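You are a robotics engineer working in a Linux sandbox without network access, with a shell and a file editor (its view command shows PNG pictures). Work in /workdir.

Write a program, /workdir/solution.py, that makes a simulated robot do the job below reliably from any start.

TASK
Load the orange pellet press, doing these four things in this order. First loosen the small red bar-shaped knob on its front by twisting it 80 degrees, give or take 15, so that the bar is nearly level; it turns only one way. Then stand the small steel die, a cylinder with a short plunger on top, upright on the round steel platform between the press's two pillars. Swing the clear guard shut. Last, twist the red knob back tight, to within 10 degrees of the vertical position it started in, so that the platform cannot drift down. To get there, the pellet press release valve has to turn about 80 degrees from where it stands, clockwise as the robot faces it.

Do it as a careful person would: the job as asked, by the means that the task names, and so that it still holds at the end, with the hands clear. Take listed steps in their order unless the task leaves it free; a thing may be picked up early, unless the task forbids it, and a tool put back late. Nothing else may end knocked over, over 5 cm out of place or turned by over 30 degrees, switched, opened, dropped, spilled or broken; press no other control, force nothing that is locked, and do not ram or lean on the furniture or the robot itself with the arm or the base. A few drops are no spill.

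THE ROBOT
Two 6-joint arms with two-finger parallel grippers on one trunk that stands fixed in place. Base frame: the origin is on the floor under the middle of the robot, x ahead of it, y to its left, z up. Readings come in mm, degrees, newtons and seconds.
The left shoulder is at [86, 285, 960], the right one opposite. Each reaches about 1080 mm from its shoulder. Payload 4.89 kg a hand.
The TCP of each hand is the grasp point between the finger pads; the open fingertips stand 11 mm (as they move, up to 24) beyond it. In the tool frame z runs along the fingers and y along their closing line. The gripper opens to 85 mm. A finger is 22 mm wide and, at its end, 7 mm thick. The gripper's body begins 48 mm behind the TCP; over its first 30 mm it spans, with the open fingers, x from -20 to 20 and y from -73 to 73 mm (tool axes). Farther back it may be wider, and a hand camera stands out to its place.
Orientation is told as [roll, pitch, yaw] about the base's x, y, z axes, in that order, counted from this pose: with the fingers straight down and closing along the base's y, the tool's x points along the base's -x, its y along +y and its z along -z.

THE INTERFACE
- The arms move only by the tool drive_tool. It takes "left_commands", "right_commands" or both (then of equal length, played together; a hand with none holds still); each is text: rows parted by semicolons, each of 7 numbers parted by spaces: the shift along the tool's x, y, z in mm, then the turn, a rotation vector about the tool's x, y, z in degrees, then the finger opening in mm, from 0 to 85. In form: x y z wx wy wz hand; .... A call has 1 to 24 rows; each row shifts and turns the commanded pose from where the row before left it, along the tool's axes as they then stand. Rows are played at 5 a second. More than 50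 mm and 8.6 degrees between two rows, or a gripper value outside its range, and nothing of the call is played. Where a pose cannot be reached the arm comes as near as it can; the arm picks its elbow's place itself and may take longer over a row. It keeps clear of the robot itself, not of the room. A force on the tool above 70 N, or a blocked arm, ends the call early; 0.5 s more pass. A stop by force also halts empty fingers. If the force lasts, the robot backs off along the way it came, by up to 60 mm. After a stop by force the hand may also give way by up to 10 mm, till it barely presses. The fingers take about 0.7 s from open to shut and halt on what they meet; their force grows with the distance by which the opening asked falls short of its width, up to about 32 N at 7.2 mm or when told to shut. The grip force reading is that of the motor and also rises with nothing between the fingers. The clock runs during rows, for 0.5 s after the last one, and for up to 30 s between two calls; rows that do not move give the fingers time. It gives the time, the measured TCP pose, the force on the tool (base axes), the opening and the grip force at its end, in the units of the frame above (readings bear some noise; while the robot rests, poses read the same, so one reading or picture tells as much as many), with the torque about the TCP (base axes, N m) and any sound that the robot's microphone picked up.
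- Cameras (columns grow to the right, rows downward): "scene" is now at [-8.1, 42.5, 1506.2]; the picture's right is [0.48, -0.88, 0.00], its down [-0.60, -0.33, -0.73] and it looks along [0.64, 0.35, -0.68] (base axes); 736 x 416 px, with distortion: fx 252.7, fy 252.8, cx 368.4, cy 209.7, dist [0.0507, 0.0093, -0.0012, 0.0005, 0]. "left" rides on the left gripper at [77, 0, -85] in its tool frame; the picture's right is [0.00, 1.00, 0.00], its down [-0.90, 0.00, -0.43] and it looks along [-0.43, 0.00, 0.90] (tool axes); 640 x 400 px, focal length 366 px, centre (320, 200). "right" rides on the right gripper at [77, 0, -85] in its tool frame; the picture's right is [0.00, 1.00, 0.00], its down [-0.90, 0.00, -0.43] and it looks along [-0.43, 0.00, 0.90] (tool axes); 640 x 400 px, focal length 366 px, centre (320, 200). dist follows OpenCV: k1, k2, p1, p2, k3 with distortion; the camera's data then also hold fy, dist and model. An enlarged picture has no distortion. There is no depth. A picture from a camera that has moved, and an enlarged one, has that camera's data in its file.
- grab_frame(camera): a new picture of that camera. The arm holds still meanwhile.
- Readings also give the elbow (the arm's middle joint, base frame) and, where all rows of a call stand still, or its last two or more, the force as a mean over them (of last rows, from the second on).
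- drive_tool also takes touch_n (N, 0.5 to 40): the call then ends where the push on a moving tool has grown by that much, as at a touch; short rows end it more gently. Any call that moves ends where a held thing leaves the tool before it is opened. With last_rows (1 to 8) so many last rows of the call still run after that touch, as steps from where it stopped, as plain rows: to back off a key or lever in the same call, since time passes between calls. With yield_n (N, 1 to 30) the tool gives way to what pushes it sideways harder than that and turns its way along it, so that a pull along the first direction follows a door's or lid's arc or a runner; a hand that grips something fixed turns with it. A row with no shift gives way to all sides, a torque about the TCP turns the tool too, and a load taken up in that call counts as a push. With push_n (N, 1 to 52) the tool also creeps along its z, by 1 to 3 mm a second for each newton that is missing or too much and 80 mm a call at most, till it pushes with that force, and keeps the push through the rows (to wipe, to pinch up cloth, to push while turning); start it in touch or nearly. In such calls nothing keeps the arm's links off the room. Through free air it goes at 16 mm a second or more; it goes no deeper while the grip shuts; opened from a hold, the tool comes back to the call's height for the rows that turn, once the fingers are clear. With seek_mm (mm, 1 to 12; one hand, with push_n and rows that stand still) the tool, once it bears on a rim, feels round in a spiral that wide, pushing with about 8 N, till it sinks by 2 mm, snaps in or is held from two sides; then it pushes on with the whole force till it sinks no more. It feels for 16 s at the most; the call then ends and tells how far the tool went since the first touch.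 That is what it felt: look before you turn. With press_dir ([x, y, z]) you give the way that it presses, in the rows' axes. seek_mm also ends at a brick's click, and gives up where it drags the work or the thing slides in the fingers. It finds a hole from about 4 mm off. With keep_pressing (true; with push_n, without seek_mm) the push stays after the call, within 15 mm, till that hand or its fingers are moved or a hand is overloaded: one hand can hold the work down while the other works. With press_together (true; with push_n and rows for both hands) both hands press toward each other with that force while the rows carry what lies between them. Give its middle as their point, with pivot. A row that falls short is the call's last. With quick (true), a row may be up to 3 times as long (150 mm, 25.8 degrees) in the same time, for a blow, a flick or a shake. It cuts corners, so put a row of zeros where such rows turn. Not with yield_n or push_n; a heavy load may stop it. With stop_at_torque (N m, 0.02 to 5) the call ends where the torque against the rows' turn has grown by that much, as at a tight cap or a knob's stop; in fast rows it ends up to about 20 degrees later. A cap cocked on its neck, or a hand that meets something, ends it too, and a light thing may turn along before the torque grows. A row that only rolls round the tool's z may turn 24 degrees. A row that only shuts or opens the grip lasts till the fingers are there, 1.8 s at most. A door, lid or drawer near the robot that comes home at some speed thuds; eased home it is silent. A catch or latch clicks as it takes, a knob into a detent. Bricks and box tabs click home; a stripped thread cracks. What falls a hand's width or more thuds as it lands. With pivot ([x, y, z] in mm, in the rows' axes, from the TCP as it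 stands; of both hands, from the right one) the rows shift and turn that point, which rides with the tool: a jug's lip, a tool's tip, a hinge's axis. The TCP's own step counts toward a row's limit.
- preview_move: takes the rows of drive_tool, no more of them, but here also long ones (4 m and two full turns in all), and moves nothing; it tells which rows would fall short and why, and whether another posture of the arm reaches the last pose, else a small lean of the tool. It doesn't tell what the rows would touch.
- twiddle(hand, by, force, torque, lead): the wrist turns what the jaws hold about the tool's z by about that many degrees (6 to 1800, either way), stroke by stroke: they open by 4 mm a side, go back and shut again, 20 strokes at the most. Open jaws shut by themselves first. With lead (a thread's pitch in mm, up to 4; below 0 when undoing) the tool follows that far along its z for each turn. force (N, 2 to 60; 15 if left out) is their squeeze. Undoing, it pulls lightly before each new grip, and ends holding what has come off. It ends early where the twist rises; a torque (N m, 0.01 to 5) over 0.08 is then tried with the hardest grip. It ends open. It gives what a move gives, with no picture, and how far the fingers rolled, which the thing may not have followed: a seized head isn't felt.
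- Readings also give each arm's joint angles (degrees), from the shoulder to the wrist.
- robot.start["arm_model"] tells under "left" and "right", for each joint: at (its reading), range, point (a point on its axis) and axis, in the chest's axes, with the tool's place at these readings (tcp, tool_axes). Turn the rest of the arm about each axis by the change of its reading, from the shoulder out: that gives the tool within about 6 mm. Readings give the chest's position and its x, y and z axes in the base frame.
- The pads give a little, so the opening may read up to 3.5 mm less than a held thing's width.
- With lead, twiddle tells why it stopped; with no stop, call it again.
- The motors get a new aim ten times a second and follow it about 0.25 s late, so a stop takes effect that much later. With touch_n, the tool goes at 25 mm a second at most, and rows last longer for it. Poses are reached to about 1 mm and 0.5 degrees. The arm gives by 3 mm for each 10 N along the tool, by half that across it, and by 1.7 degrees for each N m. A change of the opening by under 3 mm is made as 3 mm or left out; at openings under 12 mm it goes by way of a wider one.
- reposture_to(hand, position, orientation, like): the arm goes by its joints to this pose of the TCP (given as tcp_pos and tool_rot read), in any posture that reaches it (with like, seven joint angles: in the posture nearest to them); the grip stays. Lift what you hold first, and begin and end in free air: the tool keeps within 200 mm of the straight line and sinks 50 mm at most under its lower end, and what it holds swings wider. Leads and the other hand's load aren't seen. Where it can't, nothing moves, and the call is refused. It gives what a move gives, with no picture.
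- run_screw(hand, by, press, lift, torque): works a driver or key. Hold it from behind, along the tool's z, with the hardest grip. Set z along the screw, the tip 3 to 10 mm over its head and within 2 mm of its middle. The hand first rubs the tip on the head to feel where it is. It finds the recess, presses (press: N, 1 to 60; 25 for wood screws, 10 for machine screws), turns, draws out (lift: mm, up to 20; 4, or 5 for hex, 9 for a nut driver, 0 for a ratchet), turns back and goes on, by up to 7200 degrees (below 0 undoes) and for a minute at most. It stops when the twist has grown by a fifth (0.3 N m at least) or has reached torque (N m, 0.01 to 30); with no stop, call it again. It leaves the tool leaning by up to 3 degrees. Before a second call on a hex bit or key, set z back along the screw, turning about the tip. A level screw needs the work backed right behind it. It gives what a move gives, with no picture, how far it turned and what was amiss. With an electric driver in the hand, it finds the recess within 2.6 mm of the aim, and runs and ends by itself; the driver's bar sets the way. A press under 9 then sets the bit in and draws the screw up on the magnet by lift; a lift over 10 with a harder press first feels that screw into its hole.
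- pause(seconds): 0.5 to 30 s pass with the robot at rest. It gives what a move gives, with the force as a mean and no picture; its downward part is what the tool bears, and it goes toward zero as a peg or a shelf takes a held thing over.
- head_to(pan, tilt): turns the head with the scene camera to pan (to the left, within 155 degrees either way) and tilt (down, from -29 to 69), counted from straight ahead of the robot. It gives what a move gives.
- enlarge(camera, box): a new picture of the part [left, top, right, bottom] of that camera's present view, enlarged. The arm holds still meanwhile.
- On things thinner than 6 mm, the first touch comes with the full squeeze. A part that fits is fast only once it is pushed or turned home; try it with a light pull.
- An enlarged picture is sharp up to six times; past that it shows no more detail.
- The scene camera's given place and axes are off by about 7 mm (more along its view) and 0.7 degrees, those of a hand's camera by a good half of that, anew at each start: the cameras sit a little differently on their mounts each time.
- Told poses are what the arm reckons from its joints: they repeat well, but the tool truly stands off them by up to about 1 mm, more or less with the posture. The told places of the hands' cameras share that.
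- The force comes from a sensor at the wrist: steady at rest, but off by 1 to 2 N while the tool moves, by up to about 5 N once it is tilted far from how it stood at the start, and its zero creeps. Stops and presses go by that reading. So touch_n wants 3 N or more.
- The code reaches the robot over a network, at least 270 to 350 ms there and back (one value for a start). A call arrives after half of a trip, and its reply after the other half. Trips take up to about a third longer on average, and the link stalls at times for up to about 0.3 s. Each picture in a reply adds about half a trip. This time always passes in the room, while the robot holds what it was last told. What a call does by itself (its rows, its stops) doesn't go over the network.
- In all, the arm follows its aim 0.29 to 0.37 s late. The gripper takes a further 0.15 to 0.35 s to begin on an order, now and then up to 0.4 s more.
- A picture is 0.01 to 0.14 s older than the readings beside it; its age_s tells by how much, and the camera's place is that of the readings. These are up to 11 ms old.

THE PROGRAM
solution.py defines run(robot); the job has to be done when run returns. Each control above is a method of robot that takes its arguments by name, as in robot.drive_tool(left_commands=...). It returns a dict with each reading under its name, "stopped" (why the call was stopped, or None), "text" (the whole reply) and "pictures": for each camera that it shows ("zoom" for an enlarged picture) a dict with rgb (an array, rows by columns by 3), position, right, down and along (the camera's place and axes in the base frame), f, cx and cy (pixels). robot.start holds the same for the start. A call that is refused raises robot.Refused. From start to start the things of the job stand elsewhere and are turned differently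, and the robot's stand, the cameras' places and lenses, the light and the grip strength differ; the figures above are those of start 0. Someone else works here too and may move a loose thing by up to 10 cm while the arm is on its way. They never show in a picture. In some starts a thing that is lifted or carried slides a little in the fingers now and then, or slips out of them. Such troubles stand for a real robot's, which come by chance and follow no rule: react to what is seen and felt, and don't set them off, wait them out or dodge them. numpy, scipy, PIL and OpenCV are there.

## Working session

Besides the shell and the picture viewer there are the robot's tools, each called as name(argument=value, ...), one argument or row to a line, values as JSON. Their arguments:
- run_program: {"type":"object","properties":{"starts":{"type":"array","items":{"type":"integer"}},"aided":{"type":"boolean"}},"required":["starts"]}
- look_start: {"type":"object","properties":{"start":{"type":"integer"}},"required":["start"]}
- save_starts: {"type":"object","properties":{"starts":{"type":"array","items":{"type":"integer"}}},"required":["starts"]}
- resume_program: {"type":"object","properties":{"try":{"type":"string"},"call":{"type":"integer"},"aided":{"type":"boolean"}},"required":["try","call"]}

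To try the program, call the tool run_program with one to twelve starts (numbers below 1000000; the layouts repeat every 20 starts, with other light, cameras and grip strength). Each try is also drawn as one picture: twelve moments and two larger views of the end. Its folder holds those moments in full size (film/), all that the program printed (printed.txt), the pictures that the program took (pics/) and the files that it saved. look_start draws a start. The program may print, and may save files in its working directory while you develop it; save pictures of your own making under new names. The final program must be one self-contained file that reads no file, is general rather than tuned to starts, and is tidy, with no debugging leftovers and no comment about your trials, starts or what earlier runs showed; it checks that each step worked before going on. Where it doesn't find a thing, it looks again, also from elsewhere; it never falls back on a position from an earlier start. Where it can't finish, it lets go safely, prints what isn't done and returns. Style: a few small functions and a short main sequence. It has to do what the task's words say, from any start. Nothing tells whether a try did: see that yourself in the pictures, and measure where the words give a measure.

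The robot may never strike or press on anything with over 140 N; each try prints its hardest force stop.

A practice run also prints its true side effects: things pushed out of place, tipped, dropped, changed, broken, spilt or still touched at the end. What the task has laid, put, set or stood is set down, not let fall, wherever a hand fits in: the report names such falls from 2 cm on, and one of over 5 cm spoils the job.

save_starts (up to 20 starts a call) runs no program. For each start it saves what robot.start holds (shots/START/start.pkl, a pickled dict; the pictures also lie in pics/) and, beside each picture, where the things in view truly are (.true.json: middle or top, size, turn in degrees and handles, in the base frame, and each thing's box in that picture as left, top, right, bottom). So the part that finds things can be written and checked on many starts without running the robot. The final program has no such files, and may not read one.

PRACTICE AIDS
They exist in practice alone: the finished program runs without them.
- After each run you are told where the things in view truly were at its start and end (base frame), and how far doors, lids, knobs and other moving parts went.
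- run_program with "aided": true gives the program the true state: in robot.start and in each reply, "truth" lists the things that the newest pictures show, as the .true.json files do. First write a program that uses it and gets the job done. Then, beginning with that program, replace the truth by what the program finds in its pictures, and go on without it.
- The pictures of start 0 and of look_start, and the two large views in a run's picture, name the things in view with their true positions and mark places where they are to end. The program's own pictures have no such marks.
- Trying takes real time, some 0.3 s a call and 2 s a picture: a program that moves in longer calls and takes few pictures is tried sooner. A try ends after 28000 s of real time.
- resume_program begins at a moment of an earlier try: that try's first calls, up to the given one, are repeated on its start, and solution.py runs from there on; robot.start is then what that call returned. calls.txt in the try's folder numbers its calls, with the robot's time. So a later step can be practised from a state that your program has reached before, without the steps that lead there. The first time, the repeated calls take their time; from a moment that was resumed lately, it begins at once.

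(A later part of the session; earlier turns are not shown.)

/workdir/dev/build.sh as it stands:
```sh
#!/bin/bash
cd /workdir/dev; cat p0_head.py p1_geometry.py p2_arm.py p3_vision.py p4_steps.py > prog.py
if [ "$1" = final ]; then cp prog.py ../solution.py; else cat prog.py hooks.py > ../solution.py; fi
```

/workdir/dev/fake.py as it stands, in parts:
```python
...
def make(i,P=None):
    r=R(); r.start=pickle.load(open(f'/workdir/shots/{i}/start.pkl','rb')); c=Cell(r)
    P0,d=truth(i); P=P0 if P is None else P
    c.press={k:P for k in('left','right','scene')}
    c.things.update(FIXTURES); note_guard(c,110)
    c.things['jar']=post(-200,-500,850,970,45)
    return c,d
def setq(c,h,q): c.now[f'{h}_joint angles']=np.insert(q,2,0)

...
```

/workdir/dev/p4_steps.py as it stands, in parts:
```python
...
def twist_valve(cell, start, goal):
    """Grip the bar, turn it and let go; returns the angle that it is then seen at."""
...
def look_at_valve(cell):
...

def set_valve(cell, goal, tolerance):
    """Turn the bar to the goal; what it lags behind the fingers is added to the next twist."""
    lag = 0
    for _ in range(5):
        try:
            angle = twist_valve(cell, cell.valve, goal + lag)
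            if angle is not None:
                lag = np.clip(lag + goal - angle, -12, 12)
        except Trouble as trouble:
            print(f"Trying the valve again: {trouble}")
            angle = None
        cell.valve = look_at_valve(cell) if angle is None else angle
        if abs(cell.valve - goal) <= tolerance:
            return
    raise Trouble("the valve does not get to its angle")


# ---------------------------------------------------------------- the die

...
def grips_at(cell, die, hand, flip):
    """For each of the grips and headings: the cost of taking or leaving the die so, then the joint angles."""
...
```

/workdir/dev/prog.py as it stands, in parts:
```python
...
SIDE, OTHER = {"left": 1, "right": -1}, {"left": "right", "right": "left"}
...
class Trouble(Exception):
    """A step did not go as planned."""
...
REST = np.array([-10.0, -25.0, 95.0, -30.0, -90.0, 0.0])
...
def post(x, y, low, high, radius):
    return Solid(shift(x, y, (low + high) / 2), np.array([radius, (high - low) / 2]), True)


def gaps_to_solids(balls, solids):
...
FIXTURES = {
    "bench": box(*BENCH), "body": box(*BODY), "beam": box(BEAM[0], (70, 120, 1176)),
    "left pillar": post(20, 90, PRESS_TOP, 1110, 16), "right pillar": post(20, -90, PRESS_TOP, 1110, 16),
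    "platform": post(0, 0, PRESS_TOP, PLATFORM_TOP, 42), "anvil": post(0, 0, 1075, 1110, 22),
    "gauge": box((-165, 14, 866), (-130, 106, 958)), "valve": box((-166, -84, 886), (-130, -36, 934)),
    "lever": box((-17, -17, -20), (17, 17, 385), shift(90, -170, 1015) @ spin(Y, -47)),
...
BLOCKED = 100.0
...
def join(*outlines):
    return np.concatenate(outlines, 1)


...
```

run_program(
  starts=[300,302,303,309,312,314,315,316,317,318,319,321],
)

```text
start 300: the program ran to its end; ended at 251 s after 127 calls; force stops 0; side effects: none; picture: runs/024_start300/film.png
truly, at the start (base frame, mm): pellet press release valve middle [749.0, 190.0, 910.0], turned to 0.0 degrees (shut 0.0, open 90.0); filled pellet die middle [966.0, -26.0, 872.0], turned 93.0 degrees; pellet press ram top [900.0, 250.0, 998.0], turned -90.0 degrees; pellet press guard middle [720.0, 403.0, 1040.0], turned to 110.0 degrees (shut 0.0, open 110.0)
truly, at the end (base frame, mm): pellet press release valve middle [749.0, 190.0, 910.0], turned to 1.6 degrees (shut 0.0, open 90.0); filled pellet die middle [899.0, 250.0, 1020.0], turned 100.0 degrees; pellet press ram top [900.0, 250.0, 998.0], turned -90.0 degrees; pellet press guard middle [828.0, 248.0, 1040.0], turned to 0.0 degrees (shut 0.0, open 110.0)
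truly, parts that move: pellet press release valve turns from 0 (shut) to 90 (open) degrees: 0 at the start, 0 to 78.1 on the way, 1.6 at the end; pellet press guard turns from 0 (shut) to 110 (open) degrees: 110 at the start, 0 to 110 on the way, 0 at the end; pellet press pump lever turns from 0 (shut) to 32 (open) degrees: -0 at the start, -0 to -0 on the way, -0 at the end; pellet press gauge needle turns from 0 (shut) to 245 (open) degrees: -0 at the start, -0 to -0 on the way, -0 at the end; pellet press ram slides from 0 (shut) to 16 (open) mm: -0 at the start, -0 to -0 on the way, -0 at the end; powder bench first top drawer slides from 0 (shut) to 370 (open) mm: 0 at the start, 0 to 0 on the way, 0 at the end; die plunger slides from 0 (shut) to 4 (open) mm: 0 at the start, 0 to 0.1 on the way, 0.1 at the end; powder bench first upper drawer slides from 0 (shut) to 370 (open) mm: 0 at the start, 0 to 0 on the way, 0 at the end
The press is loaded.

start 302: the program ran to its end; ended at 277 s after 138 calls; force stops 0; side effects: none; picture: runs/024_start302/film.png
truly, at the start (base frame, mm): pellet press release valve middle [599.0, 140.0, 910.0], turned to 0.0 degrees (shut 0.0, open 90.0); filled pellet die middle [654.0, -278.0, 872.0], turned 43.0 degrees; pellet press ram top [750.0, 200.0, 998.0], turned -90.0 degrees; pellet press guard middle [570.0, 353.0, 1040.0], turned to 110.0 degrees (shut 0.0, open 110.0); pellet press pump lever middle [664.0, 30.0, 1178.0], turned to -0.0 degrees (shut 0.0, open 32.0); pellet press gauge needle middle [592.0, 264.0, 909.0], turned to -0.0 degrees (shut 0.0, open 245.0); pellet press ram middle [750.0, 200.0, 985.0], slid to -0.0 (shut 0.0, open 16.0); milling jar middle [550.0,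 -300.0, 910.0], turned -90.0 degrees; pellet press middle [737.0, 165.0, 1013.0], turned -90.0 degrees
truly, at the end (base frame, mm): pellet press release valve middle [599.0, 140.0, 910.0], turned to 1.0 degrees (shut 0.0, open 90.0); filled pellet die middle [747.0, 198.0, 1020.0], turned 135.0 degrees; pellet press ram top [750.0, 200.0, 998.0], turned -90.0 degrees; pellet press guard middle [678.0, 198.0, 1040.0], turned to 0.0 degrees (shut 0.0, open 110.0); pellet press pump lever middle [664.0, 30.0, 1178.0], turned to -0.0 degrees (shut 0.0, open 32.0); die plunger middle [747.0, 198.0, 1055.0], slid to 0.1 (shut 0.0, open 4.0); milling jar middle [550.0, -300.0, 910.0], turned -90.0 degrees
truly, parts that move: pellet press release valve turns from 0 (shut) to 90 (open) degrees: 0 at the start, 0 to 79 on the way, 1 at the end; pellet press guard turns from 0 (shut) to 110 (open) degrees: 110 at the start, 0 to 110 on the way, 0 at the end; pellet press pump lever turns from 0 (shut) to 32 (open) degrees: -0 at the start, -0 to -0 on the way, -0 at the end; pellet press gauge needle turns from 0 (shut) to 245 (open) degrees: -0 at the start, -0 to -0 on the way, -0 at the end; pellet press ram slides from 0 (shut) to 16 (open) mm: -0 at the start, -0 to -0 on the way, -0 at the end; powder bench first top drawer slides from 0 (shut) to 370 (open) mm: 0 at the start, 0 to 0 on the way, 0 at the end; die plunger slides from 0 (shut) to 4 (open) mm: 0 at the start, 0 to 0.1 on the way, 0.1 at the end; powder bench first upper drawer slides from 0 (shut) to 370 (open) mm: 0 at the start, 0 to 0 on the way, 0 at the end
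The press is loaded.

start 303: the program ran to its end; ended at 248 s after 119 calls; force stops 0; side effects: none; picture: runs/024_start303/film.png
truly, at the start (base frame, mm): pellet press release valve middle [749.0, 240.0, 910.0], turned to 0.0 degrees (shut 0.0, open 90.0); filled pellet die middle [838.0, -136.0, 872.0], turned -80.0 degrees; pellet press ram top [900.0, 300.0, 998.0], turned -90.0 degrees; pellet press guard middle [720.0, 453.0, 1040.0], turned to 110.0 degrees (shut 0.0, open 110.0)
truly, at the end (base frame, mm): pellet press release valve middle [749.0, 240.0, 910.0], turned to 0.9 degrees (shut 0.0, open 90.0); filled pellet die middle [898.0, 300.0, 1020.0], turned -20.0 degrees; pellet press ram top [900.0, 300.0, 998.0], turned -90.0 degrees; pellet press guard middle [828.0, 298.0, 1040.0], turned to 0.0 degrees (shut 0.0, open 110.0); pellet press pump lever middle [814.0, 130.0, 1178.0], turned to -0.0 degrees (shut 0.0, open 32.0)
truly, parts that move: pellet press release valve turns from 0 (shut) to 90 (open) degrees: 0 at the start, 0 to 78.9 on the way, 0.9 at the end; pellet press guard turns from 0 (shut) to 110 (open) degrees: 110 at the start, 0 to 110 on the way, 0 at the end; pellet press pump lever turns from 0 (shut) to 32 (open) degrees: -0 at the start, -0 to -0 on the way, -0 at the end; pellet press gauge needle turns from 0 (shut) to 245 (open) degrees: -0 at the start, -0 to -0 on the way, -0 at the end; pellet press ram slides from 0 (shut) to 16 (open) mm: -0 at the start, -0 to -0 on the way, -0 at the end; powder bench first top drawer slides from 0 (shut) to 370 (open) mm: 0 at the start, 0 to 0 on the way, 0 at the end; die plunger slides from 0 (shut) to 4 (open) mm: 0 at the start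, 0 to 0.1 on the way, 0.1 at the end; powder bench first upper drawer slides from 0 (shut) to 370 (open) mm: 0 at the start, 0 to 0 on the way, 0 at the end
The press is loaded.

start 309: the program ran to its end; ended at 290 s after 138 calls; force stops 0; side effects: none; picture: runs/024_start309/film.png
truly, at the start (base frame, mm): pellet press release valve middle [899.0, 140.0, 910.0], turned to 0.0 degrees (shut 0.0, open 90.0); filled pellet die middle [938.0, -136.0, 872.0], turned 54.0 degrees; pellet press ram top [1050.0, 200.0, 998.0], turned -90.0 degrees; pellet press guard middle [870.0, 353.0, 1040.0], turned to 110.0 degrees (shut 0.0, open 110.0)
truly, at the end (base frame, mm): pellet press release valve middle [899.0, 140.0, 910.0], turned to 3.3 degrees (shut 0.0, open 90.0); filled pellet die middle [1049.0, 198.0, 1020.0], turned 111.0 degrees; pellet press ram top [1050.0, 200.0, 998.0], turned -90.0 degrees; pellet press guard middle [978.0, 198.0, 1040.0], turned to 0.0 degrees (shut 0.0, open 110.0)
truly, parts that move: pellet press release valve turns from 0 (shut) to 90 (open) degrees: 0 at the start, 0 to 75.6 on the way, 3.3 at the end; pellet press guard turns from 0 (shut) to 110 (open) degrees: 110 at the start, 0 to 110 on the way, 0 at the end; pellet press pump lever turns from 0 (shut) to 32 (open) degrees: -0 at the start, -0 to -0 on the way, -0 at the end; pellet press ram slides from 0 (shut) to 16 (open) mm: -0 at the start, -0 to -0 on the way, -0 at the end; pellet press gauge needle turns from 0 (shut) to 245 (open) degrees: -0 at the start, -0 to -0 on the way, -0 at the end; die plunger slides from 0 (shut) to 4 (open) mm: 0 at the start, 0 to 0.4 on the way, 0.4 at the end; powder bench first top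 drawer slides from 0 (shut) to 370 (open) mm: 0 at the start, 0 to 0 on the way, 0 at the end; powder bench first upper drawer slides from 0 (shut) to 370 (open) mm: 0 at the start, 0 to 0 on the way, 0 at the end
Looking for the die again: the left hand was stopped: stopped in row 12 (left hand): the held thing left the tool; the commanded pose is now the measured one
The press is loaded.

start 312: the program ran to its end; ended at 243 s after 118 calls; force stops 0; side effects: none; picture: runs/024_start312/film.png
truly, at the start (base frame, mm): pellet press release valve middle [599.0, 240.0, 910.0], turned to 0.0 degrees (shut 0.0, open 90.0); filled pellet die middle [680.0, -106.0, 872.0], turned -118.0 degrees; pellet press ram top [750.0, 300.0, 998.0], turned -90.0 degrees; pellet press guard middle [570.0, 453.0, 1040.0], turned to 110.0 degrees (shut 0.0, open 110.0); pellet press pump lever middle [664.0, 130.0, 1178.0], turned to -0.0 degrees (shut 0.0, open 32.0); pellet press gauge needle middle [592.0, 364.0, 909.0], turned to -0.0 degrees (shut 0.0, open 245.0); milling jar middle [550.0, -200.0, 910.0], turned -90.0 degrees; pellet press ram middle [750.0, 300.0, 985.0], slid to -0.0 (shut 0.0, open 16.0)
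truly, at the end (base frame, mm): pellet press release valve middle [599.0, 240.0, 910.0], turned to 0.9 degrees (shut 0.0, open 90.0); filled pellet die middle [750.0, 300.0, 1020.0], turned -134.0 degrees; pellet press ram top [750.0, 300.0, 998.0], turned -90.0 degrees; pellet press guard middle [678.0, 298.0, 1040.0], turned to 0.0 degrees (shut 0.0, open 110.0); pellet press pump lever middle [664.0, 130.0, 1178.0], turned to -0.0 degrees (shut 0.0, open 32.0); die plunger middle [750.0, 300.0, 1055.0], slid to 0.1 (shut 0.0, open 4.0); pellet press gauge needle middle [592.0, 364.0, 910.0], turned to -0.0 degrees (shut 0.0, open 245.0); pellet press ram middle [750.0, 300.0, 985.0], slid to -0.0 (shut 0.0, open 16.0)
truly, parts that move: pellet press release valve turns from 0 (shut) to 90 (open) degrees: 0 at the start, 0 to 79 on the way, 0.9 at the end; pellet press guard turns from 0 (shut) to 110 (open) degrees: 110 at the start, 0 to 110 on the way, 0 at the end; pellet press pump lever turns from 0 (shut) to 32 (open) degrees: -0 at the start, -0 to -0 on the way, -0 at the end; pellet press gauge needle turns from 0 (shut) to 245 (open) degrees: -0 at the start, -0 to -0 on the way, -0 at the end; pellet press ram slides from 0 (shut) to 16 (open) mm: -0 at the start, -0 to -0 on the way, -0 at the end; die plunger slides from 0 (shut) to 4 (open) mm: 0 at the start, 0 to 0.1 on the way, 0.1 at the end; powder bench first top drawer slides from 0 (shut) to 370 (open) mm: 0 at the start, 0 to 0 on the way, 0 at the end; powder bench first upper drawer slides from 0 (shut) to 370 (open) mm: 0 at the start, 0 to 0 on the way, 0 at the end
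The press is loaded.

start 314: the program ran to its end; ended at 218 s after 107 calls; force stops 0; side effects: none; picture: runs/024_start314/film.png
truly, at the start (base frame, mm): pellet press release valve middle [749.0, 190.0, 910.0], turned to 0.0 degrees (shut 0.0, open 90.0); filled pellet die middle [776.0, -135.0, 872.0], turned 96.0 degrees; pellet press ram top [900.0, 250.0, 998.0], turned -90.0 degrees; pellet press guard middle [720.0, 403.0, 1040.0], turned to 110.0 degrees (shut 0.0, open 110.0); pellet press gauge needle middle [742.0, 314.0, 909.0], turned to -0.0 degrees (shut 0.0, open 245.0); pellet press pump lever middle [814.0, 80.0, 1178.0], turned to -0.0 degrees (shut 0.0, open 32.0)
truly, at the end (base frame, mm): pellet press release valve middle [749.0, 190.0, 910.0], turned to 1.2 degrees (shut 0.0, open 90.0); filled pellet die middle [899.0, 252.0, 1020.0], turned 129.0 degrees; pellet press ram top [900.0, 250.0, 998.0], turned -90.0 degrees; pellet press guard middle [828.0, 248.0, 1040.0], turned to 0.0 degrees (shut 0.0, open 110.0)
truly, parts that move: pellet press release valve turns from 0 (shut) to 90 (open) degrees: 0 at the start, 0 to 79.2 on the way, 1.2 at the end; pellet press guard turns from 0 (shut) to 110 (open) degrees: 110 at the start, 0 to 110 on the way, 0 at the end; pellet press gauge needle turns from 0 (shut) to 245 (open) degrees: -0 at the start, -0 to -0 on the way, -0 at the end; pellet press pump lever turns from 0 (shut) to 32 (open) degrees: -0 at the start, -0 to -0 on the way, -0 at the end; pellet press ram slides from 0 (shut) to 16 (open) mm: -0 at the start, -0 to -0 on the way, -0 at the end; powder bench first top drawer slides from 0 (shut) to 370 (open) mm: 0 at the start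, 0 to 0 on the way, 0 at the end; die plunger slides from 0 (shut) to 4 (open) mm: 0 at the start, 0 to 0.1 on the way, 0.1 at the end; powder bench first upper drawer slides from 0 (shut) to 370 (open) mm: 0 at the start, 0 to 0 on the way, 0 at the end
Looking for the die again: the fingers shut to 0.0 mm, not on the die
The press is loaded.

start 315: the program ran to its end; ended at 247 s after 119 calls; force stops 0; side effects: none; picture: runs/024_start315/film.png
truly, at the start (base frame, mm): pellet press release valve middle [749.0, 240.0, 910.0], turned to 0.0 degrees (shut 0.0, open 90.0); filled pellet die middle [839.0, -137.0, 872.0], turned -12.0 degrees; pellet press ram top [900.0, 300.0, 998.0], turned -90.0 degrees; pellet press guard middle [720.0, 453.0, 1040.0], turned to 110.0 degrees (shut 0.0, open 110.0); pellet press pump lever middle [814.0, 130.0, 1178.0], turned to -0.0 degrees (shut 0.0, open 32.0); pellet press gauge needle middle [742.0, 364.0, 909.0], turned to -0.0 degrees (shut 0.0, open 245.0)
truly, at the end (base frame, mm): pellet press release valve middle [749.0, 240.0, 910.0], turned to 1.2 degrees (shut 0.0, open 90.0); filled pellet die middle [900.0, 301.0, 1020.0], turned 45.0 degrees; pellet press ram top [900.0, 300.0, 998.0], turned -90.0 degrees; pellet press guard middle [828.0, 298.0, 1040.0], turned to 0.0 degrees (shut 0.0, open 110.0); pellet press pump lever middle [814.0, 130.0, 1178.0], turned to -0.0 degrees (shut 0.0, open 32.0)
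truly, parts that move: pellet press release valve turns from 0 (shut) to 90 (open) degrees: 0 at the start, 0 to 79.1 on the way, 1.2 at the end; pellet press guard turns from 0 (shut) to 110 (open) degrees: 110 at the start, 0 to 110 on the way, 0 at the end; pellet press pump lever turns from 0 (shut) to 32 (open) degrees: -0 at the start, -0 to -0 on the way, -0 at the end; pellet press gauge needle turns from 0 (shut) to 245 (open) degrees: -0 at the start, -0 to -0 on the way, -0 at the end; pellet press ram slides from 0 (shut) to 16 (open) mm: -0 at the start, -0 to -0 on the way, -0 at the end; powder bench first top drawer slides from 0 (shut) to 370 (open) mm: 0 at the start, 0 to 0 on the way, 0 at the end; die plunger slides from 0 (shut) to 4 (open) mm: 0 at the start, 0 to 0.1 on the way, 0.1 at the end; powder bench first upper drawer slides from 0 (shut) to 370 (open) mm: 0 at the start, 0 to 0 on the way, 0 at the end
The press is loaded.

start 316: the program ran to its end; ended at 272 s after 130 calls; force stops 0; side effects: none; picture: runs/024_start316/film.png
truly, at the start (base frame, mm): pellet press release valve middle [749.0, 190.0, 910.0], turned to 0.0 degrees (shut 0.0, open 90.0); filled pellet die middle [862.0, -17.0, 872.0], turned 160.0 degrees; pellet press ram top [900.0, 250.0, 998.0], turned -90.0 degrees; pellet press guard middle [720.0, 403.0, 1040.0], turned to 110.0 degrees (shut 0.0, open 110.0); pellet press gauge needle middle [742.0, 314.0, 909.0], turned to -0.0 degrees (shut 0.0, open 245.0); pellet press pump lever middle [814.0, 80.0, 1178.0], turned to -0.0 degrees (shut 0.0, open 32.0)
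truly, at the end (base frame, mm): pellet press release valve middle [749.0, 190.0, 910.0], turned to 0.7 degrees (shut 0.0, open 90.0); filled pellet die middle [900.0, 251.0, 1020.0], turned 125.0 degrees; pellet press ram top [900.0, 250.0, 998.0], turned -90.0 degrees; pellet press guard middle [828.0, 248.0, 1040.0], turned to 0.0 degrees (shut 0.0, open 110.0)
truly, parts that move: pellet press release valve turns from 0 (shut) to 90 (open) degrees: 0 at the start, 0 to 79.1 on the way, 0.7 at the end; pellet press guard turns from 0 (shut) to 110 (open) degrees: 110 at the start, 0 to 110 on the way, 0 at the end; pellet press gauge needle turns from 0 (shut) to 245 (open) degrees: -0 at the start, -0 to -0 on the way, -0 at the end; pellet press pump lever turns from 0 (shut) to 32 (open) degrees: -0 at the start, -0 to -0 on the way, -0 at the end; pellet press ram slides from 0 (shut) to 16 (open) mm: -0 at the start, -0 to -0 on the way, -0 at the end; die plunger slides from 0 (shut) to 4 (open) mm: 0 at the start, 0 to 0.3 on the way, 0.3 at the end; powder bench first top drawer slides from 0 (shut) to 370 (open) mm: 0 at the start, 0 to 0 on the way, 0 at the end; powder bench first upper drawer slides from 0 (shut) to 370 (open) mm: 0 at the start, 0 to 0 on the way, 0 at the end
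Looking for the die again: the left hand was stopped: stopped in row 9 (left hand): the held thing left the tool; the commanded pose is now the measured one
The press is loaded.

start 317: the program ran to its end; ended at 287 s after 141 calls; force stops 0; side effects: none; picture: runs/024_start317/film.png
truly, at the start (base frame, mm): pellet press release valve middle [749.0, 190.0, 910.0], turned to 0.0 degrees (shut 0.0, open 90.0); filled pellet die middle [967.0, -30.0, 872.0], turned 173.0 degrees; pellet press ram top [900.0, 250.0, 998.0], turned -90.0 degrees; pellet press guard middle [720.0, 403.0, 1040.0], turned to 110.0 degrees (shut 0.0, open 110.0)
truly, at the end (base frame, mm): pellet press release valve middle [749.0, 190.0, 910.0], turned to 1.1 degrees (shut 0.0, open 90.0); filled pellet die middle [899.0, 250.0, 1020.0], turned -173.0 degrees; pellet press ram top [900.0, 250.0, 998.0], turned -90.0 degrees; pellet press guard middle [828.0, 248.0, 1040.0], turned to 0.0 degrees (shut 0.0, open 110.0)
truly, parts that move: pellet press release valve turns from 0 (shut) to 90 (open) degrees: 0 at the start, 0 to 78.9 on the way, 1.1 at the end; pellet press guard turns from 0 (shut) to 110 (open) degrees: 110 at the start, 0 to 110 on the way, 0 at the end; pellet press pump lever turns from 0 (shut) to 32 (open) degrees: -0 at the start, -0 to -0 on the way, -0 at the end; pellet press gauge needle turns from 0 (shut) to 245 (open) degrees: -0 at the start, -0 to -0 on the way, -0 at the end; pellet press ram slides from 0 (shut) to 16 (open) mm: -0 at the start, -0 to -0 on the way, -0 at the end; powder bench first top drawer slides from 0 (shut) to 370 (open) mm: 0 at the start, 0 to 0 on the way, 0 at the end; die plunger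 slides from 0 (shut) to 4 (open) mm: 0 at the start, 0 to 0.1 on the way, 0.1 at the end; powder bench first upper drawer slides from 0 (shut) to 370 (open) mm: 0 at the start, 0 to 0 on the way, 0 at the end
The press is loaded.

start 318: the program ran to its end; ended at 291 s after 150 calls; force stops 0; side effects: none; picture: runs/024_start318/film.png
truly, at the start (base frame, mm): pellet press release valve middle [799.0, 140.0, 910.0], turned to 0.0 degrees (shut 0.0, open 90.0); filled pellet die middle [980.0, -245.0, 872.0], turned -131.0 degrees; pellet press ram top [950.0, 200.0, 998.0], turned -90.0 degrees; pellet press guard middle [770.0, 353.0, 1040.0], turned to 110.0 degrees (shut 0.0, open 110.0)
truly, at the end (base frame, mm): pellet press release valve middle [799.0, 140.0, 910.0], turned to -0.0 degrees (shut 0.0, open 90.0); filled pellet die middle [948.0, 201.0, 1020.0], turned -76.0 degrees; pellet press ram top [950.0, 200.0, 998.0], turned -90.0 degrees; pellet press guard middle [878.0, 198.0, 1040.0], turned to 0.0 degrees (shut 0.0, open 110.0)
truly, parts that move: pellet press release valve turns from 0 (shut) to 90 (open) degrees: 0 at the start, 0 to 83.3 on the way, -0 at the end; pellet press guard turns from 0 (shut) to 110 (open) degrees: 110 at the start, 0 to 110 on the way, 0 at the end; pellet press pump lever turns from 0 (shut) to 32 (open) degrees: -0 at the start, -0 to -0 on the way, -0 at the end; pellet press gauge needle turns from 0 (shut) to 245 (open) degrees: -0 at the start, -0 to -0 on the way, -0 at the end; pellet press ram slides from 0 (shut) to 16 (open) mm: -0 at the start, -0 to -0 on the way, -0 at the end; powder bench first top drawer slides from 0 (shut) to 370 (open) mm: 0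 at the start, 0 to 0 on the way, 0 at the end; powder bench first upper drawer slides from 0 (shut) to 370 (open) mm: 0 at the start, 0 to 0 on the way, 0 at the end; die plunger slides from 0 (shut) to 4 (open) mm: 0 at the start, 0 to 0.1 on the way, 0.1 at the end
The press is loaded.

start 319: the program ran to its end; ended at 291 s after 138 calls; force stops 0; side effects: none; picture: runs/024_start319/film.png
truly, at the start (base frame, mm): pellet press release valve middle [749.0, 240.0, 910.0], turned to 0.0 degrees (shut 0.0, open 90.0); filled pellet die middle [795.0, -27.0, 872.0], turned -35.0 degrees; pellet press ram top [900.0, 300.0, 998.0], turned -90.0 degrees; pellet press guard middle [720.0, 453.0, 1040.0], turned to 110.0 degrees (shut 0.0, open 110.0); pellet press pump lever middle [814.0, 130.0, 1178.0], turned to -0.0 degrees (shut 0.0, open 32.0); pellet press gauge needle middle [742.0, 364.0, 909.0], turned to -0.0 degrees (shut 0.0, open 245.0)
truly, at the end (base frame, mm): pellet press release valve middle [749.0, 240.0, 910.0], turned to 1.2 degrees (shut 0.0, open 90.0); filled pellet die middle [900.0, 301.0, 1020.0], turned -75.0 degrees; pellet press ram top [900.0, 300.0, 998.0], turned -90.0 degrees; pellet press guard middle [828.0, 298.0, 1040.0], turned to 0.0 degrees (shut 0.0, open 110.0); pellet press pump lever middle [814.0, 130.0, 1178.0], turned to -0.0 degrees (shut 0.0, open 32.0)
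truly, parts that move: pellet press release valve turns from 0 (shut) to 90 (open) degrees: 0 at the start, 0 to 78.6 on the way, 1.2 at the end; pellet press guard turns from 0 (shut) to 110 (open) degrees: 110 at the start, 0 to 110 on the way, 0 at the end; pellet press pump lever turns from 0 (shut) to 32 (open) degrees: -0 at the start, -0 to -0 on the way, -0 at the end; pellet press gauge needle turns from 0 (shut) to 245 (open) degrees: -0 at the start, -0 to -0 on the way, -0 at the end; pellet press ram slides from 0 (shut) to 16 (open) mm: -0 at the start, -0 to -0 on the way, -0 at the end; die plunger slides from 0 (shut) to 4 (open) mm: 0 at the start, 0 to 0.4 on the way, 0.4 at the end; powder bench first top drawer slides from 0 (shut) to 370 (open) mm: 0 at the start, 0 to 0 on the way, 0 at the end; powder bench first upper drawer slides from 0 (shut) to 370 (open) mm: 0 at the start, 0 to 0 on the way, 0 at the end
Looking for the die again: the left hand was stopped: stopped in row 8 (left hand): the held thing left the tool; the commanded pose is now the measured one
Looking for the die again: the left hand was stopped: stopped in row 6 (left hand): the held thing left the tool; the commanded pose is now the measured one
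The press is loaded.

start 321: the program ran to its end; ended at 298 s after 146 calls; force stops 0; side effects: none; picture: runs/024_start321/film.png
truly, at the start (base frame, mm): pellet press release valve middle [325.0, 664.0, 910.0], turned to 0.0 degrees (shut 0.0, open 90.0); filled pellet die middle [671.0, 428.0, 872.0], turned 45.0 degrees; pellet press ram top [389.0, 813.0, 998.0], turned -45.0 degrees; pellet press guard middle [154.0, 794.0, 1040.0], turned to 110.0 degrees (shut 0.0, open 110.0); pellet press pump lever middle [449.0, 632.0, 1178.0], turned to -0.0 degrees (shut 0.0, open 32.0); milling jar middle [601.0, 318.0, 910.0], turned -45.0 degrees
truly, at the end (base frame, mm): pellet press release valve middle [325.0, 664.0, 910.0], turned to 4.5 degrees (shut 0.0, open 90.0); filled pellet die middle [388.0, 813.0, 1020.0], turned 87.0 degrees; pellet press ram top [389.0, 813.0, 998.0], turned -45.0 degrees; pellet press guard middle [339.0, 760.0, 1040.0], turned to 0.0 degrees (shut 0.0, open 110.0); pellet press pump lever middle [449.0, 632.0, 1178.0], turned to -0.0 degrees (shut 0.0, open 32.0); milling jar middle [601.0, 318.0, 910.0], turned -45.0 degrees
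truly, parts that move: pellet press release valve turns from 0 (shut) to 90 (open) degrees: 0 at the start, 0 to 79.3 on the way, 4.5 at the end; pellet press guard turns from 0 (shut) to 110 (open) degrees: 110 at the start, 0 to 110 on the way, 0 at the end; pellet press pump lever turns from 0 (shut) to 32 (open) degrees: -0 at the start, -0 to -0 on the way, -0 at the end; pellet press ram slides from 0 (shut) to 16 (open) mm: -0 at the start, -0 to -0 on the way, -0 at the end; pellet press gauge needle turns from 0 (shut) to 245 (open) degrees: -0 at the start, -0 to -0 on the way, -0 at the end; powder bench first top drawer slides from 0 (shut) to 370 (open) mm: 0 at the start, 0 to 0 on the way, 0 at the end; die plunger slides from 0 (shut) to 4 (open) mm: 0 at the start, 0 to 0.1 on the way, 0.1 at the end; powder bench first upper drawer slides from 0 (shut) to 370 (open) mm: 0 at the start, 0 to 0 on the way, 0 at the end
The press is loaded.
```

```bash
cd /workdir/runs; for d in 024*; do echo "$d slips $(grep -c 'held thing left' $d/log.txt) grips $(grep 'x3 .* w 5[3-6]\.' $d/log.txt | sed 's/.* w //' | awk '{printf "%s/%s ",$1,$2}') held $(grep held_die $d/log.txt | sed 's/.*held_die \[//; s/\].*//' | awk '{printf "%s ",$3}')"; done; for s in 309 316 319; do echo == $s; grep -v " rep \|route\|pic#" 024_start$s/log.txt | grep -B3 -A3 "held thing left" | cut -c1-135; done
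```

```text
024_start300 slips 0 grips 55.7/23.9 55.7/23.7 54.8/23.6  held 997.7 1012.1 997.4 
024_start302 slips 0 grips 55.2/39.6 55.2/39.3 54.0/39.6  held 1000. 1008.6 995.4 
024_start303 slips 0 grips 55.2/34.3 55.2/34.4 54.8/34.4  held 999.4 1011. 997.7 
024_start309 slips 1 grips 55.5/21.7 56.1/21.9 56.1/21.5 55.5/21.9  held 1000.6 1008.2 995.7 
024_start312 slips 0 grips 55.1/42.7 54.7/41.3 54.1/42.1  held 999.6 1011.4 997.9 
024_start314 slips 0 grips 54.7/38.9  held 1012.1 998.3 
024_start315 slips 0 grips 55.9/28.5 55.9/28.8 54.0/28.6  held 995.3 1010.6 997.6 
024_start316 slips 1 grips 55.4/44.7 56.2/43.9 55.0/40.6 55.8/44.7  held 995.8 1008.8 996.5 
024_start317 slips 0 grips 55.6/36.4 55.6/36.1 55.2/36.9  held 1000.8 1009.9 998.1 
024_start318 slips 0 grips 54.3/21.1 54.3/20.7 54.0/21.1  held 1000.5 1010.1 995.7 
024_start319 slips 2 grips 55.6/36.7 55.6/36.5 54.3/36.4 54.1/36.4 54.1/36.6  held 1000.6 1009.9 995. 
024_start321 slips 0 grips 55.7/22.3 54.7/20.9 54.4/22.9  held 994.7 1011.4 997.2 
== 309
102.0 l x12 {'touch_n': 6} [-118.3 -333.6  892.6] F [ 0.7  3.4 -0.2] T [-0.29, 0.11, -0.34] w 80.3 0.0  
  > search_die (array([-113.1, -334.7,  850. ,    0. ,    0. ]), 0.48) cpu 0.1
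104.8 l x3  [-118.3 -334.   892.9] F [1.1 3.  0.5] T [-0.16, 0.25, -0.23] w 55.5 21.7  
108.0 l x24  [-180.  -289.7  948.8] F [2.  3.1 0.5] T [-0.28, 0.29, -0.21] w 4.0 1.5 stopped in row 12 (left hand): the held thing left
110.4 l x3  [-179.7 -289.7  949.1] F [1.4 3.7 0.6] T [-0.35, 0.22, -0.28] w 80.3 0.0  
112.4 l x5  [-236.  -309.6 1010.1] F [ 1.9  3.2 -0.1] T [-0.27, 0.2, -0.23] w 80.0 0.1  
  > search_die (array([-140.7, -315.6,  850. ,    0. ,    0. ]), 0.65) cpu 0.2
== 316
103.4 l x12 {'touch_n': 6} [ -40.8 -272.8  893.8] F [ 1.2 -0.8  0. ] T [0.0, 0.14, 0.14] w 80.0 0.1  
  > search_die (array([ -38. , -267.8,  850. ,   -0. ,    0. ]), 0.7) cpu 0.1
106.2 l x3  [ -41.3 -272.3  894.2] F [ 0.6  0.  -0.6] T [0.21, 0.21, 0.19] w 55.4 44.7  
108.9 l x24  [-124.3 -258.4  945.4] F [ 1.5 -0.9 -0.2] T [0.04, 0.17, 0.18] w 20.3 1.9 stopped in row 9 (left hand): the held thing lef
111.3 l x3  [-124.1 -258.4  945.4] F [ 1.3 -1.1  0. ] T [0.04, 0.15, 0.15] w 80.7 0.1  
113.3 l x5  [-160.9 -295.5 1012.2] F [ 1.6 -0.8 -0.8] T [0.1, 0.16, 0.15] w 80.7 0.1  
  > search_die (array([ -77. , -246.7,  850. ,   -0. ,    0. ]), 0.78) cpu 0.2
== 319
137.8 l x12 {'touch_n': 6} [ -92.2  -46.6 1005.3] F [-1.6 -1.1 -0.2] T [0.01, -0.16, 0.18] w 80.1 0.1  
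  > search_die (array([-88.5, -46.2, 970. ,   0. ,   0. ]), 0.8) cpu 0.2
141.3 l x3  [ -92.4  -46.3 1005.4] F [-1.8 -0.9  0.1] T [0.02, -0.13, 0.24] w 54.3 36.4  
144.6 l x8  [ -91.4   -0.7 1050.1] F [-1.4 -2.2  0. ] T [0.04, -0.06, 0.34] w 24.7 36.0 stopped in row 8 (left hand): the held thing le
146.9 l x3  [ -91.4   -0.8 1048.9] F [-1.5 -1.5  0.5] T [0.02, -0.03, 0.25] w 80.3 0.0  
148.9 l x5  [-158.4    0.2 1102.2] F [-0.4 -0.9  0.4] T [0.0, -0.01, 0.16] w 80.3 0.1  
  > search_die (array([-85.5,  -1.1, 970. ,   0. ,   0. ]), 0.7) cpu 0.2
--
164.8 l x12 {'touch_n': 6} [ -89.1   -2.  1004.5] F [-1.7 -0.5  0.3] T [-0.03, -0.1, 0.06] w 80.3 0.1  
  > search_die (array([-85.7,  -1.8, 970. ,   0. ,   0. ]), 0.74) cpu 0.2
168.3 l x3  [ -89.6   -2.  1004.7] F [-1.5 -0.4  0.2] T [-0.01, 0.05, 0.06] w 54.1 36.4  
170.0 l x8  [ -89.5   -2.6 1047.5] F [-1.9 -1.4  0.7] T [-0.01, -0.04, 0.12] w 42.4 1.1 stopped in row 6 (left hand): the held thing le
172.4 l x3  [ -89.4   -2.1 1047.5] F [-1.4 -1.4 -0.1] T [0.03, -0.13, 0.18] w 80.1 0.0  
174.3 l x5  [-169.6  -19.  1070.7] F [-0.8 -0.1 -0.2] T [-0.03, -0.13, 0.02] w 80.1 0.1  
  > search_die (array([-84.5,  -1.8, 970. ,   0. ,   0. ]), 0.72) cpu 0.2
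```

```bash
cd /workdir/runs; for s in 309 318 321; do echo == $s; grep -v " rep \|route\|pic#" 024_start$s/log.txt | grep -B6 "read_angle [0-9]* \|read_angle -[0-9]* \|read_angle None" | grep -v "w 30\.\|w 29\." | cut -c1-150; done; echo; grep -v " rep \|route\|pic#" 024_start314/log.txt | grep -B8 -A6 "x3 .* w 0.0" | sed -n 1,18p | cut -c1-150
```

```text
== 309
58.2 l x3  [-175.8  -60.3  915.5] F [1.1 2.2 0.1] T [-0.18, -0.13, -0.64] w 12.1 21.8  
63.9 l x24  [-176.5  -63.3  913.4] F [-0.9  2.2  0.4] T [-0.61, 0.09, -0.42] w 14.9 21.4  
  > read_angle 75 cpu 0.1 score last 0.18 top 0.75
--
272.0 l x3  [-176.   -63.8  913.9] F [ 1.3  4.8 -3. ] T [0.11, -0.16, -0.64] w 13.9 21.8  
277.8 l x24  [-175.9  -60.5  916.8] F [ -0.4   4.1 -10.3] T [0.39, 0.15, -0.65] w 12.7 21.7  
  > read_angle 3 cpu 0.1 score last -0.03 top 0.81
== 318
52.7 l x3  [-176.1  -59.8  914.7] F [-3.4  0.3 -1.2] T [0.05, -0.12, 0.19] w 12.0 21.0  
58.4 l x24  [-176.8  -61.8  913.7] F [-6.1 -0.9 -1.6] T [-0.44, -0.7, 0.16] w 15.6 20.8  
  > read_angle 73 cpu 0.2 score last 0.18 top 0.72
  > choose (1.83, 'left', -1, [0.98, 0.0, -0.17], array([  18.1,   31. ,  100.8,   31.4, -107.7,  -69.8])) cpu 0.2
72.2 l x3  [-175.9  -60.6  913.2] F [-3.9 -1.7 -1.9] T [0.31, -0.46, 0.21] w 13.7 20.9  
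74.7 l x8  [-175.8  -60.9  913.2] F [-6.2 -1.9 -1.8] T [-0.47, -0.44, 0.52] w 14.4 20.9  
  > read_angle 82 cpu 0.1 score last 0.32 top 0.69
--
258.6 l x3  [-175.6  -59.4  913. ] F [-4.  -1.8 -1.9] T [0.43, -0.48, 0.17] w 14.1 20.9  
265.2 l x24  [-176.1  -59.6  912.6] F [-3.9 -1.2 -4.4] T [0.57, -0.49, 0.13] w 14.8 21.3  
  > read_angle 10 cpu 0.2 score last -0.05 top 0.76
  > choose (1.06, 'left', -1, [0.97, 0.02, -0.26], array([  18.7,   30.8,   96.7,   21.7, -109.4,   -4.9])) cpu 0.2
279.5 l x3  [-175.4  -60.1  915.8] F [-3.7  1.7 -1.8] T [-0.28, -0.57, 0.4] w 12.3 20.5  
282.1 l x8  [-175.1  -59.2  916.1] F [-3.2  2.5 -2.5] T [0.78, -0.5, 0.28] w 15.6 20.8  
  > read_angle 0 cpu 0.2 score last -0.05 top 0.77
== 321
68.3 l x3  [-172.2  -60.   929.4] F [-1.8 -0.6 -1.5] T [0.39, -0.4, -0.05] w 12.0 23.2  
74.0 l x24  [-174.7  -75.4  916.5] F [0.4 3.6 5.8] T [0.08, -0.37, 0.12] w 16.8 23.0  
  > read_angle 68 cpu 0.2 score last -0.02 top 0.81
  > choose (3.16, 'left', -1, [0.77, 0.53, -0.35], array([ -25.1,   -7.8,  142.4,   11.5, -139.6,  -51. ])) cpu 0.1
87.9 l x3  [-175.3  -73.5  918.5] F [-2.4 -3.7 -2.3] T [0.53, -0.38, -0.18] w 14.1 22.9  
90.5 l x8  [-176.7  -74.2  913.1] F [-0.8 -0.8 -0.5] T [0.29, -0.59, 0.05] w 17.6 23.2  
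  > read_angle 79 cpu 0.1 score last 0.16 top 0.79
--
277.0 l x3  [-175.1  -76.1  916.1] F [-1.8  1.1 -2.3] T [0.55, -0.27, -0.23] w 14.1 22.9  
282.7 l x24  [-175.3  -61.2  928.9] F [-8.7 -6.2 -2.8] T [0.67, 0.08, -0.2] w 13.1 22.4  
  > read_angle 4 cpu 0.2 score last 0.01 top 0.90

  > read_angle 79 cpu 0.1 score last 0.24 top 0.78
  > search_die (array([-126.8, -388.3,  850. ,   -0. ,    0. ]), 0.83) cpu 0.6
  > plan_carry (array([-126.8, -388.3,  850. ,   -0. ,    0. ]), 'left', -1, (36, 0), -36, array([ -88, -100,  970,    0,    0]), 34) cpu 6.8
90.8 l x3  [-187.3 -344.   941.2] F [1.  2.9 0.5] T [-0.22, 0.24, -0.39] w 79.9 0.2  
  > search_die (array([-124.6, -385.8,  850. ,    0. ,    0. ]), 0.79) cpu 0.2
92.9 l x2  [-165.  -357.6  923. ] F [1.7 3.1 0.8] T [-0.22, 0.31, -0.44] w 79.9 0.0  
96.0 l x11 {'touch_n': 6} [-129.8 -381.5  890.8] F [ 1.5  2.6 -0.1] T [-0.24, 0.22, -0.37] w 79.9 0.1  
  > search_die (array([-103.5, -439. ,  850. ,   51.5,   90. ]), 0.32) cpu 2.6
101.9 l x3  [-129.7 -381.5  890.8] F [ 1.6  2.8 -0.2] T [-0.28, 0.21, -0.39] w 0.0 32.5  
104.3 l x3  [-129.7 -381.5  890.8] F [1.5 3.1 0. ] T [-0.28, 0.22, -0.42] w 80.4 0.1  
106.2 l x5  [-184.8 -341.3  940.5] F [2.1 2.6 0.3] T [-0.2, 0.28, -0.42] w 80.4 0.0  
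  > search_die (array([ -55.2, -413.9,  850. ,   -0. ,    0. ]), 0.88) cpu 0.3
  > plan_carry (array([ -55.2, -413.9,  850. ,   -0. ,    0. ]), 'left', -1, (16, 0), -36, array([  0,   0, 998,   0,   0]), 29) cpu 7.2
  > search_die (array([ -55.3, -414. ,  850. ,    0. ,    0. ]), 0.84) cpu 0.3
120.5 l x2  [-102.4 -380.9  900.6] F [1.7 5.3 0.3] T [-0.19, 0.22, -0.77] w 80.4 0.1  
--
146.6 l x15 {'touch_n': 8} [  -4.3    3.2 1035.5] F [ 2.7  5.9 -8.8] T [-0.23, 0.32, -0.84] w 54.7 39.2  
148.8 l x11 {'touch_n': 4} [  -5.1    2.5 1032.5] F [ 2.4  4.6 -7.3] T [-0.17, 0.33, -0.68] w 54.7 39.7 stopped in row 7 (left hand): the force on the
```

```bash
cd /workdir/runs; python - <<'E'
import re,glob,numpy as np
rows=[]
for d in sorted(glob.glob('01[578]*')+glob.glob('024*')):
    try: L=[l for l in open(d+'/log.txt') if ' rep ' not in l]
    except: continue
    out=[]
    for i,l in enumerate(L):
        m=re.search(r'x3 .* T \[(.*)\] w (1\d\.\d) (\S+)',l)
        if m:
            n=re.search(r' T \[(.*)\] w (\S+) (\S+)',L[i+1]); t=np.array(eval(n[1]))-np.array(eval(m[1]))
            a=[x for x in L[i:i+8] if 'read_angle' in x]
            out.append(f"F{float(m[3]):.0f} w{m[2]}>{n[2]} T{t[0]:.2f} a{a[0].split()[2] if a else '?'}")
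    print(d[4:],' | '.join(out))
E
```

```text
start0 F32 w12.2>13.7 T-0.60 a79 | F32 w13.7>12.2 T0.52 a1
start1 F23 w11.9>17.1 T-0.64 a73
start101 
start16 F36 w12.1>14.0 T-0.43 a79 | F36 w14.0>12.1 T0.58 a2
start2 F41 w12.1>13.6 T-0.63 a79 | F41 w13.9>12.1 T0.53 a1
start9 F45 w11.9>13.6 T-0.52 a78 | F45 w13.6>11.9 T0.51 a2
start204 F21 w12.0>16.3 T-0.41 a72 | F21 w13.6>15.2 T-0.71 a83 | F20 w13.6>15.2 T0.46 a9 | F20 w12.0>15.2 T0.84 a0
start205 F37 w12.0>13.6 T-0.58 a79
start206 F24 w12.2>14.1 T-0.45 a79 | F24 w14.1>12.2 T0.52 a1
start207 F40 w12.0>13.6 T-0.45 a78 | F40 w14.0>12.0 T0.42 a2
start208 F25 w12.1>13.6 T-0.50 a79 | F25 w13.6>12.1 T0.76 a2
start221 F36 w12.0>14.5 T-0.33 a78
start210 F27 w12.0>14.0 T-0.47 a79
start211 F37 w11.9>13.9 T-0.48 a79 | F37 w13.6>11.9 T0.50 a2
start212 F40 w12.2>14.1 T-0.43 a79
start213 F34 w11.9>14.0 T-0.59 a79 | F34 w14.0>11.9 T0.67 a2
start225 F28 w11.9>13.5 T-0.56 a78 | F28 w13.5>11.9 T0.50 a1
start241 F36 w12.0>14.1 T-0.49 a80 | F37 w14.1>12.0 T0.25 a2
start300 F24 w12.1>14.1 T-0.58 a77 | F23 w14.1>12.1 T0.54 a2
start302 F40 w12.0>14.0 T-0.59 a79 | F39 w14.0>12.0 T0.54 a1
start303 F35 w12.0>13.6 T-0.64 a79 | F34 w13.6>12.0 T0.60 a1
start309 F22 w12.1>14.9 T-0.43 a75 | F22 w13.9>12.7 T0.28 a3
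start312 F43 w11.9>13.9 T-0.49 a79 | F43 w13.9>11.9 T0.60 a1
start314 F40 w12.0>13.6 T-0.38 a79 | F40 w13.6>12.0 T0.37 a1
start315 F29 w11.9>13.5 T-0.54 a79 | F29 w13.5>11.9 T0.64 a1
start316 F45 w12.1>14.0 T-0.51 a79 | F45 w13.7>12.1 T0.54 a1
start317 F37 w12.0>13.7 T-0.64 a78 | F37 w13.9>12.0 T0.62 a1
start318 F21 w12.0>15.6 T-0.49 a73 | F21 w13.7>14.4 T-0.78 a82 | F21 w14.1>14.8 T0.14 a10 | F20 w12.3>15.6 T1.06 a0
start319 F38 w12.0>13.5 T-0.59 a78 | F37 w13.5>12.0 T0.47 a2
start321 F23 w12.0>16.8 T-0.31 a68 | F23 w14.1>17.6 T-0.24 a79 | F23 w14.1>13.1 T0.12 a4
```

```bash
cd /workdir/dev; python - <<'E'
s=open('p4_steps.py').read()
a=s.index("def set_valve(");b=s.index("# ---------------------------------------------------------------- the die")
new='''def set_valve(cell, goal, tolerance):
    """Turn the bar to the goal; what it lags behind the fingers is added to the next twist."""
    lag = 0
    for slack in range(5):
        try:
            angle = twist_valve(cell, cell.valve, goal + lag)
            if angle is not None:
                lag = np.clip(lag + goal - angle, -18, 18)
        except Trouble as trouble:
            print(f"Trying the valve again: {trouble}")
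            angle, lag = None, lag / 2
        cell.valve = look_at_valve(cell) if angle is None else angle
        if abs(cell.valve - goal) <= tolerance + slack:
            return
    raise Trouble("the valve does not get to its angle")


'''
open('p4_steps.py','w').write(s[:a]+new+s[b:])
E
./build.sh; cat fake.py; cd ../runs; for d in 015* 017* 018* 024*; do [ -f $d/log.txt ] && echo "$d $(grep -o "plan_carry (array(\[[^]]*\|held thing left" $d/log.txt | sed 's/plan_carry (array(\[//; s/held thing left/SLIP/' | awk -F, '{if($1=="SLIP")printf "SLIP "; else printf "(%d,%d,%d) ",$1,$2,$3}')"; done
```

```text
"""kinematic stand-in for offline planning tests"""
import sys, pickle, json, time
from prog import *
import prog
np.set_printoptions(precision=1, suppress=True, linewidth=220)
def truth(i):
    t={x['name']:x for x in json.load(open(f'/workdir/shots/{i}/pics/000_scene.true.json'))['things'] if x['name']!='pellet press ram' or 'top' in x}
    r=t['pellet press ram']; P=shift(*r['top'][:2])@spin(Z,r['yaw']+90)
    d=apply(inv(P),np.array([t['filled pellet die']['centre']]))[0]; d[2]=850
    return P,d
class R:
    class Refused(Exception): pass
def make(i,P=None):
    r=R(); r.start=pickle.load(open(f'/workdir/shots/{i}/start.pkl','rb')); c=Cell(r)
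    P0,d=truth(i); P=P0 if P is None else P
    c.press={k:P for k in('left','right','scene')}
    c.things.update(FIXTURES); note_guard(c,110)
    c.things['jar']=post(-200,-500,850,970,45)
    return c,d
def setq(c,h,q): c.now[f'{h}_joint angles']=np.insert(q,2,0)

def why(c,h,q,op,skip=('die',)):
    up,fo,lo=arm_balls(h,q,op); mv=np.concatenate([up[5:],fo,lo]); out=[]
    names=[f'up{i+5}' for i in range(len(up)-5)]+[f'fo{i}' for i in range(len(fo))]+[f'lo{i}' for i in range(len(lo))]
    fx='bench body mill beam pilL pilR plat anvil gauge lever motor wall shelf cab'.split()
    for n,s in [(k,v) for k,v in c.things.items() if k not in skip]:
        g=gaps_to_solids(mv,[(c.press[h]@s[0],*s[1:])]); out.append((g.min(),n,names[g.argmin()]))
    g=gaps_to_solids(mv,TRUNK); out.append((g.min(),'trunk',names[g.argmin()]))
    out.append(((gaps_to_balls(lo,up)-10).min(),'selfup','')); out.append(((gaps_to_balls(lo[7:],fo)-10).min(),'selffore',''))
    return ' '.join(f'{n}/{b}:{g:.0f}' for g,n,b in sorted(out)[:3])
015_start0 (64,-278,850) SLIP (34,-292,850) SLIP (-110,-306,850) 
015_start1 (-76,-472,850) 
015_start101 
015_start16 (-39,-267,850) (-88,-100,970) 
015_start2 (-97,-480,850) (-88,-100,970) 
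015_start9 (-112,-335,850) (-88,-100,970) 
017_start204 (37,-454,850) (-88,-100,970) (-74,-17,970) 
017_start205 
017_start206 (-55,-344,850) (-87,-99,970) 
017_start207 (17,-262,850) (-33,-252,850) (-89,-156,970) 
017_start208 (-111,-373,850) (-87,-100,970) 
017_start221 (-75,-469,850) (-74,-472,850) (-74,-471,850) (-74,-472,850) (-74,-471,850) (-74,-471,850) (-74,-471,850) (-74,-471,850) (-74,-471,850) (-74,-471,850) (-74,-471,850) (-74,-471,850) (-74,-471,850) (-74,-471,850) 
018_start210 (61,-434,850) SLIP (28,-347,850) SLIP 
018_start211 (26,-341,850) (-88,-44,970) 
018_start212 (-68,-404,850) (-88,-99,970) 
018_start213 (55,-279,850) (120,-307,850) (-88,-45,970) 
018_start225 (97,-275,850) (-88,9,970) SLIP (-87,9,970) 
018_start241 (-72,-467,850) (-87,-100,970) 
024_start300 (64,-279,850) (-90,-156,970) 
024_start302 (-97,-475,850) (-88,-100,970) 
024_start303 (-62,-437,850) (-87,-101,970) 
024_start309 (-113,-335,850) SLIP (-140,-315,850) (-116,-389,850) (-89,-100,970) 
024_start312 (-72,-404,850) (-88,-100,970) 
024_start314 (-126,-388,850) (-55,-413,850) 
024_start315 (-61,-437,850) (-89,-98,970) 
024_start316 (-38,-265,850) SLIP (-77,-246,850) (-89,-45,970) 
024_start317 (68,-275,850) (119,-298,850) (-88,-45,970) 
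024_start318 (31,-444,850) (-88,-100,970) 
024_start319 (-105,-327,850) (-87,-46,970) SLIP (-85,-1,970) SLIP (-84,-1,970) 
024_start321 (-74,-467,850) (-88,-99,970) 
```

```bash
cd /workdir/dev; export OMP_NUM_THREADS=1; cat > t_move.py <<'E'
from fake import *
def valid(d): return gaps_to_solids(np.array([[d[0],d[1],900,28.]]),[FIXTURES['body'],FIXTURES['mill'],post(-200,-500,850,970,42)])[0]>5 and d[0]>-290
for i in map(int,sys.argv[1:]):
    c,d0=make(i); bad=[]; n=0
    for h in SIDE: setq(c,h,REST)
    for r in (55,75,95):
        for a in np.radians(np.arange(0,360,24)+r):
            d=np.r_[d0+r*np.array([np.cos(a),np.sin(a),0]),0,0]
            if not valid(d): continue
            n+=1
            if all(grips_at(c,d,h,f)[...,0].min()>=BLOCKED for h,f in (('right',-1),('left',-1),('right',1),('left',1))): bad.append(d[:2].round().astype(int).tolist())
    print(i,c.press['left'][:2,3],d0[:2].round(),f'{len(bad)}/{n}',bad,flush=True)
E
(python t_move.py 0 1 2 3 4 5 6 7 8 9 > /tmp/a.txt & python t_move.py 10 11 12 13 14 15 16 17 18 19 > /tmp/b.txt; wait); cat /tmp/a.txt /tmp/b.txt
```

```text
0 [900. 250.] [  66. -276.] 3/32 [[133, -242], [161, -278], [153, -239]]
1 [389. 813.] [ -73. -472.] 0/27 []
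2 [750. 200.] [ -96. -478.] 0/25 []
3 [900. 300.] [ -62. -436.] 0/38 []
4 [950. 200.] [  39. -452.] 1/36 [[92, -505]]
5 [950. 200.] [ 101. -272.] 13/32 [[143, -308], [154, -288], [156, -265], [148, -244], [154, -325], [171, -299], [176, -268], [168, -238], [163, -344], [187, -312], [196, -274], [188, -235], [166, -203]]
6 [1000.  250.] [ -52. -341.] 0/45 []
7 [900. 200.] [  20. -261.] 0/28 []
8 [950. 200.] [-109. -375.] 0/43 []
9 [1050.  200.] [-112. -336.] 0/45 []
10 [900. 200.] [  63. -433.] 0/41 []
11 [900. 200.] [  25. -341.] 0/45 []
12 [750. 300.] [ -70. -406.] 0/44 []
13 [900. 150.] [  56. -277.] 0/33 []
14 [900. 250.] [-124. -385.] 0/40 []
15 [900. 300.] [ -61. -437.] 0/38 []
16 [900. 250.] [ -38. -267.] 0/29 []
17 [900. 250.] [  67. -280.] 3/34 [[134, -246], [162, -282], [154, -243]]
18 [950. 200.] [  30. -445.] 0/38 []
19 [900. 300.] [-105. -327.] 0/44 []
```

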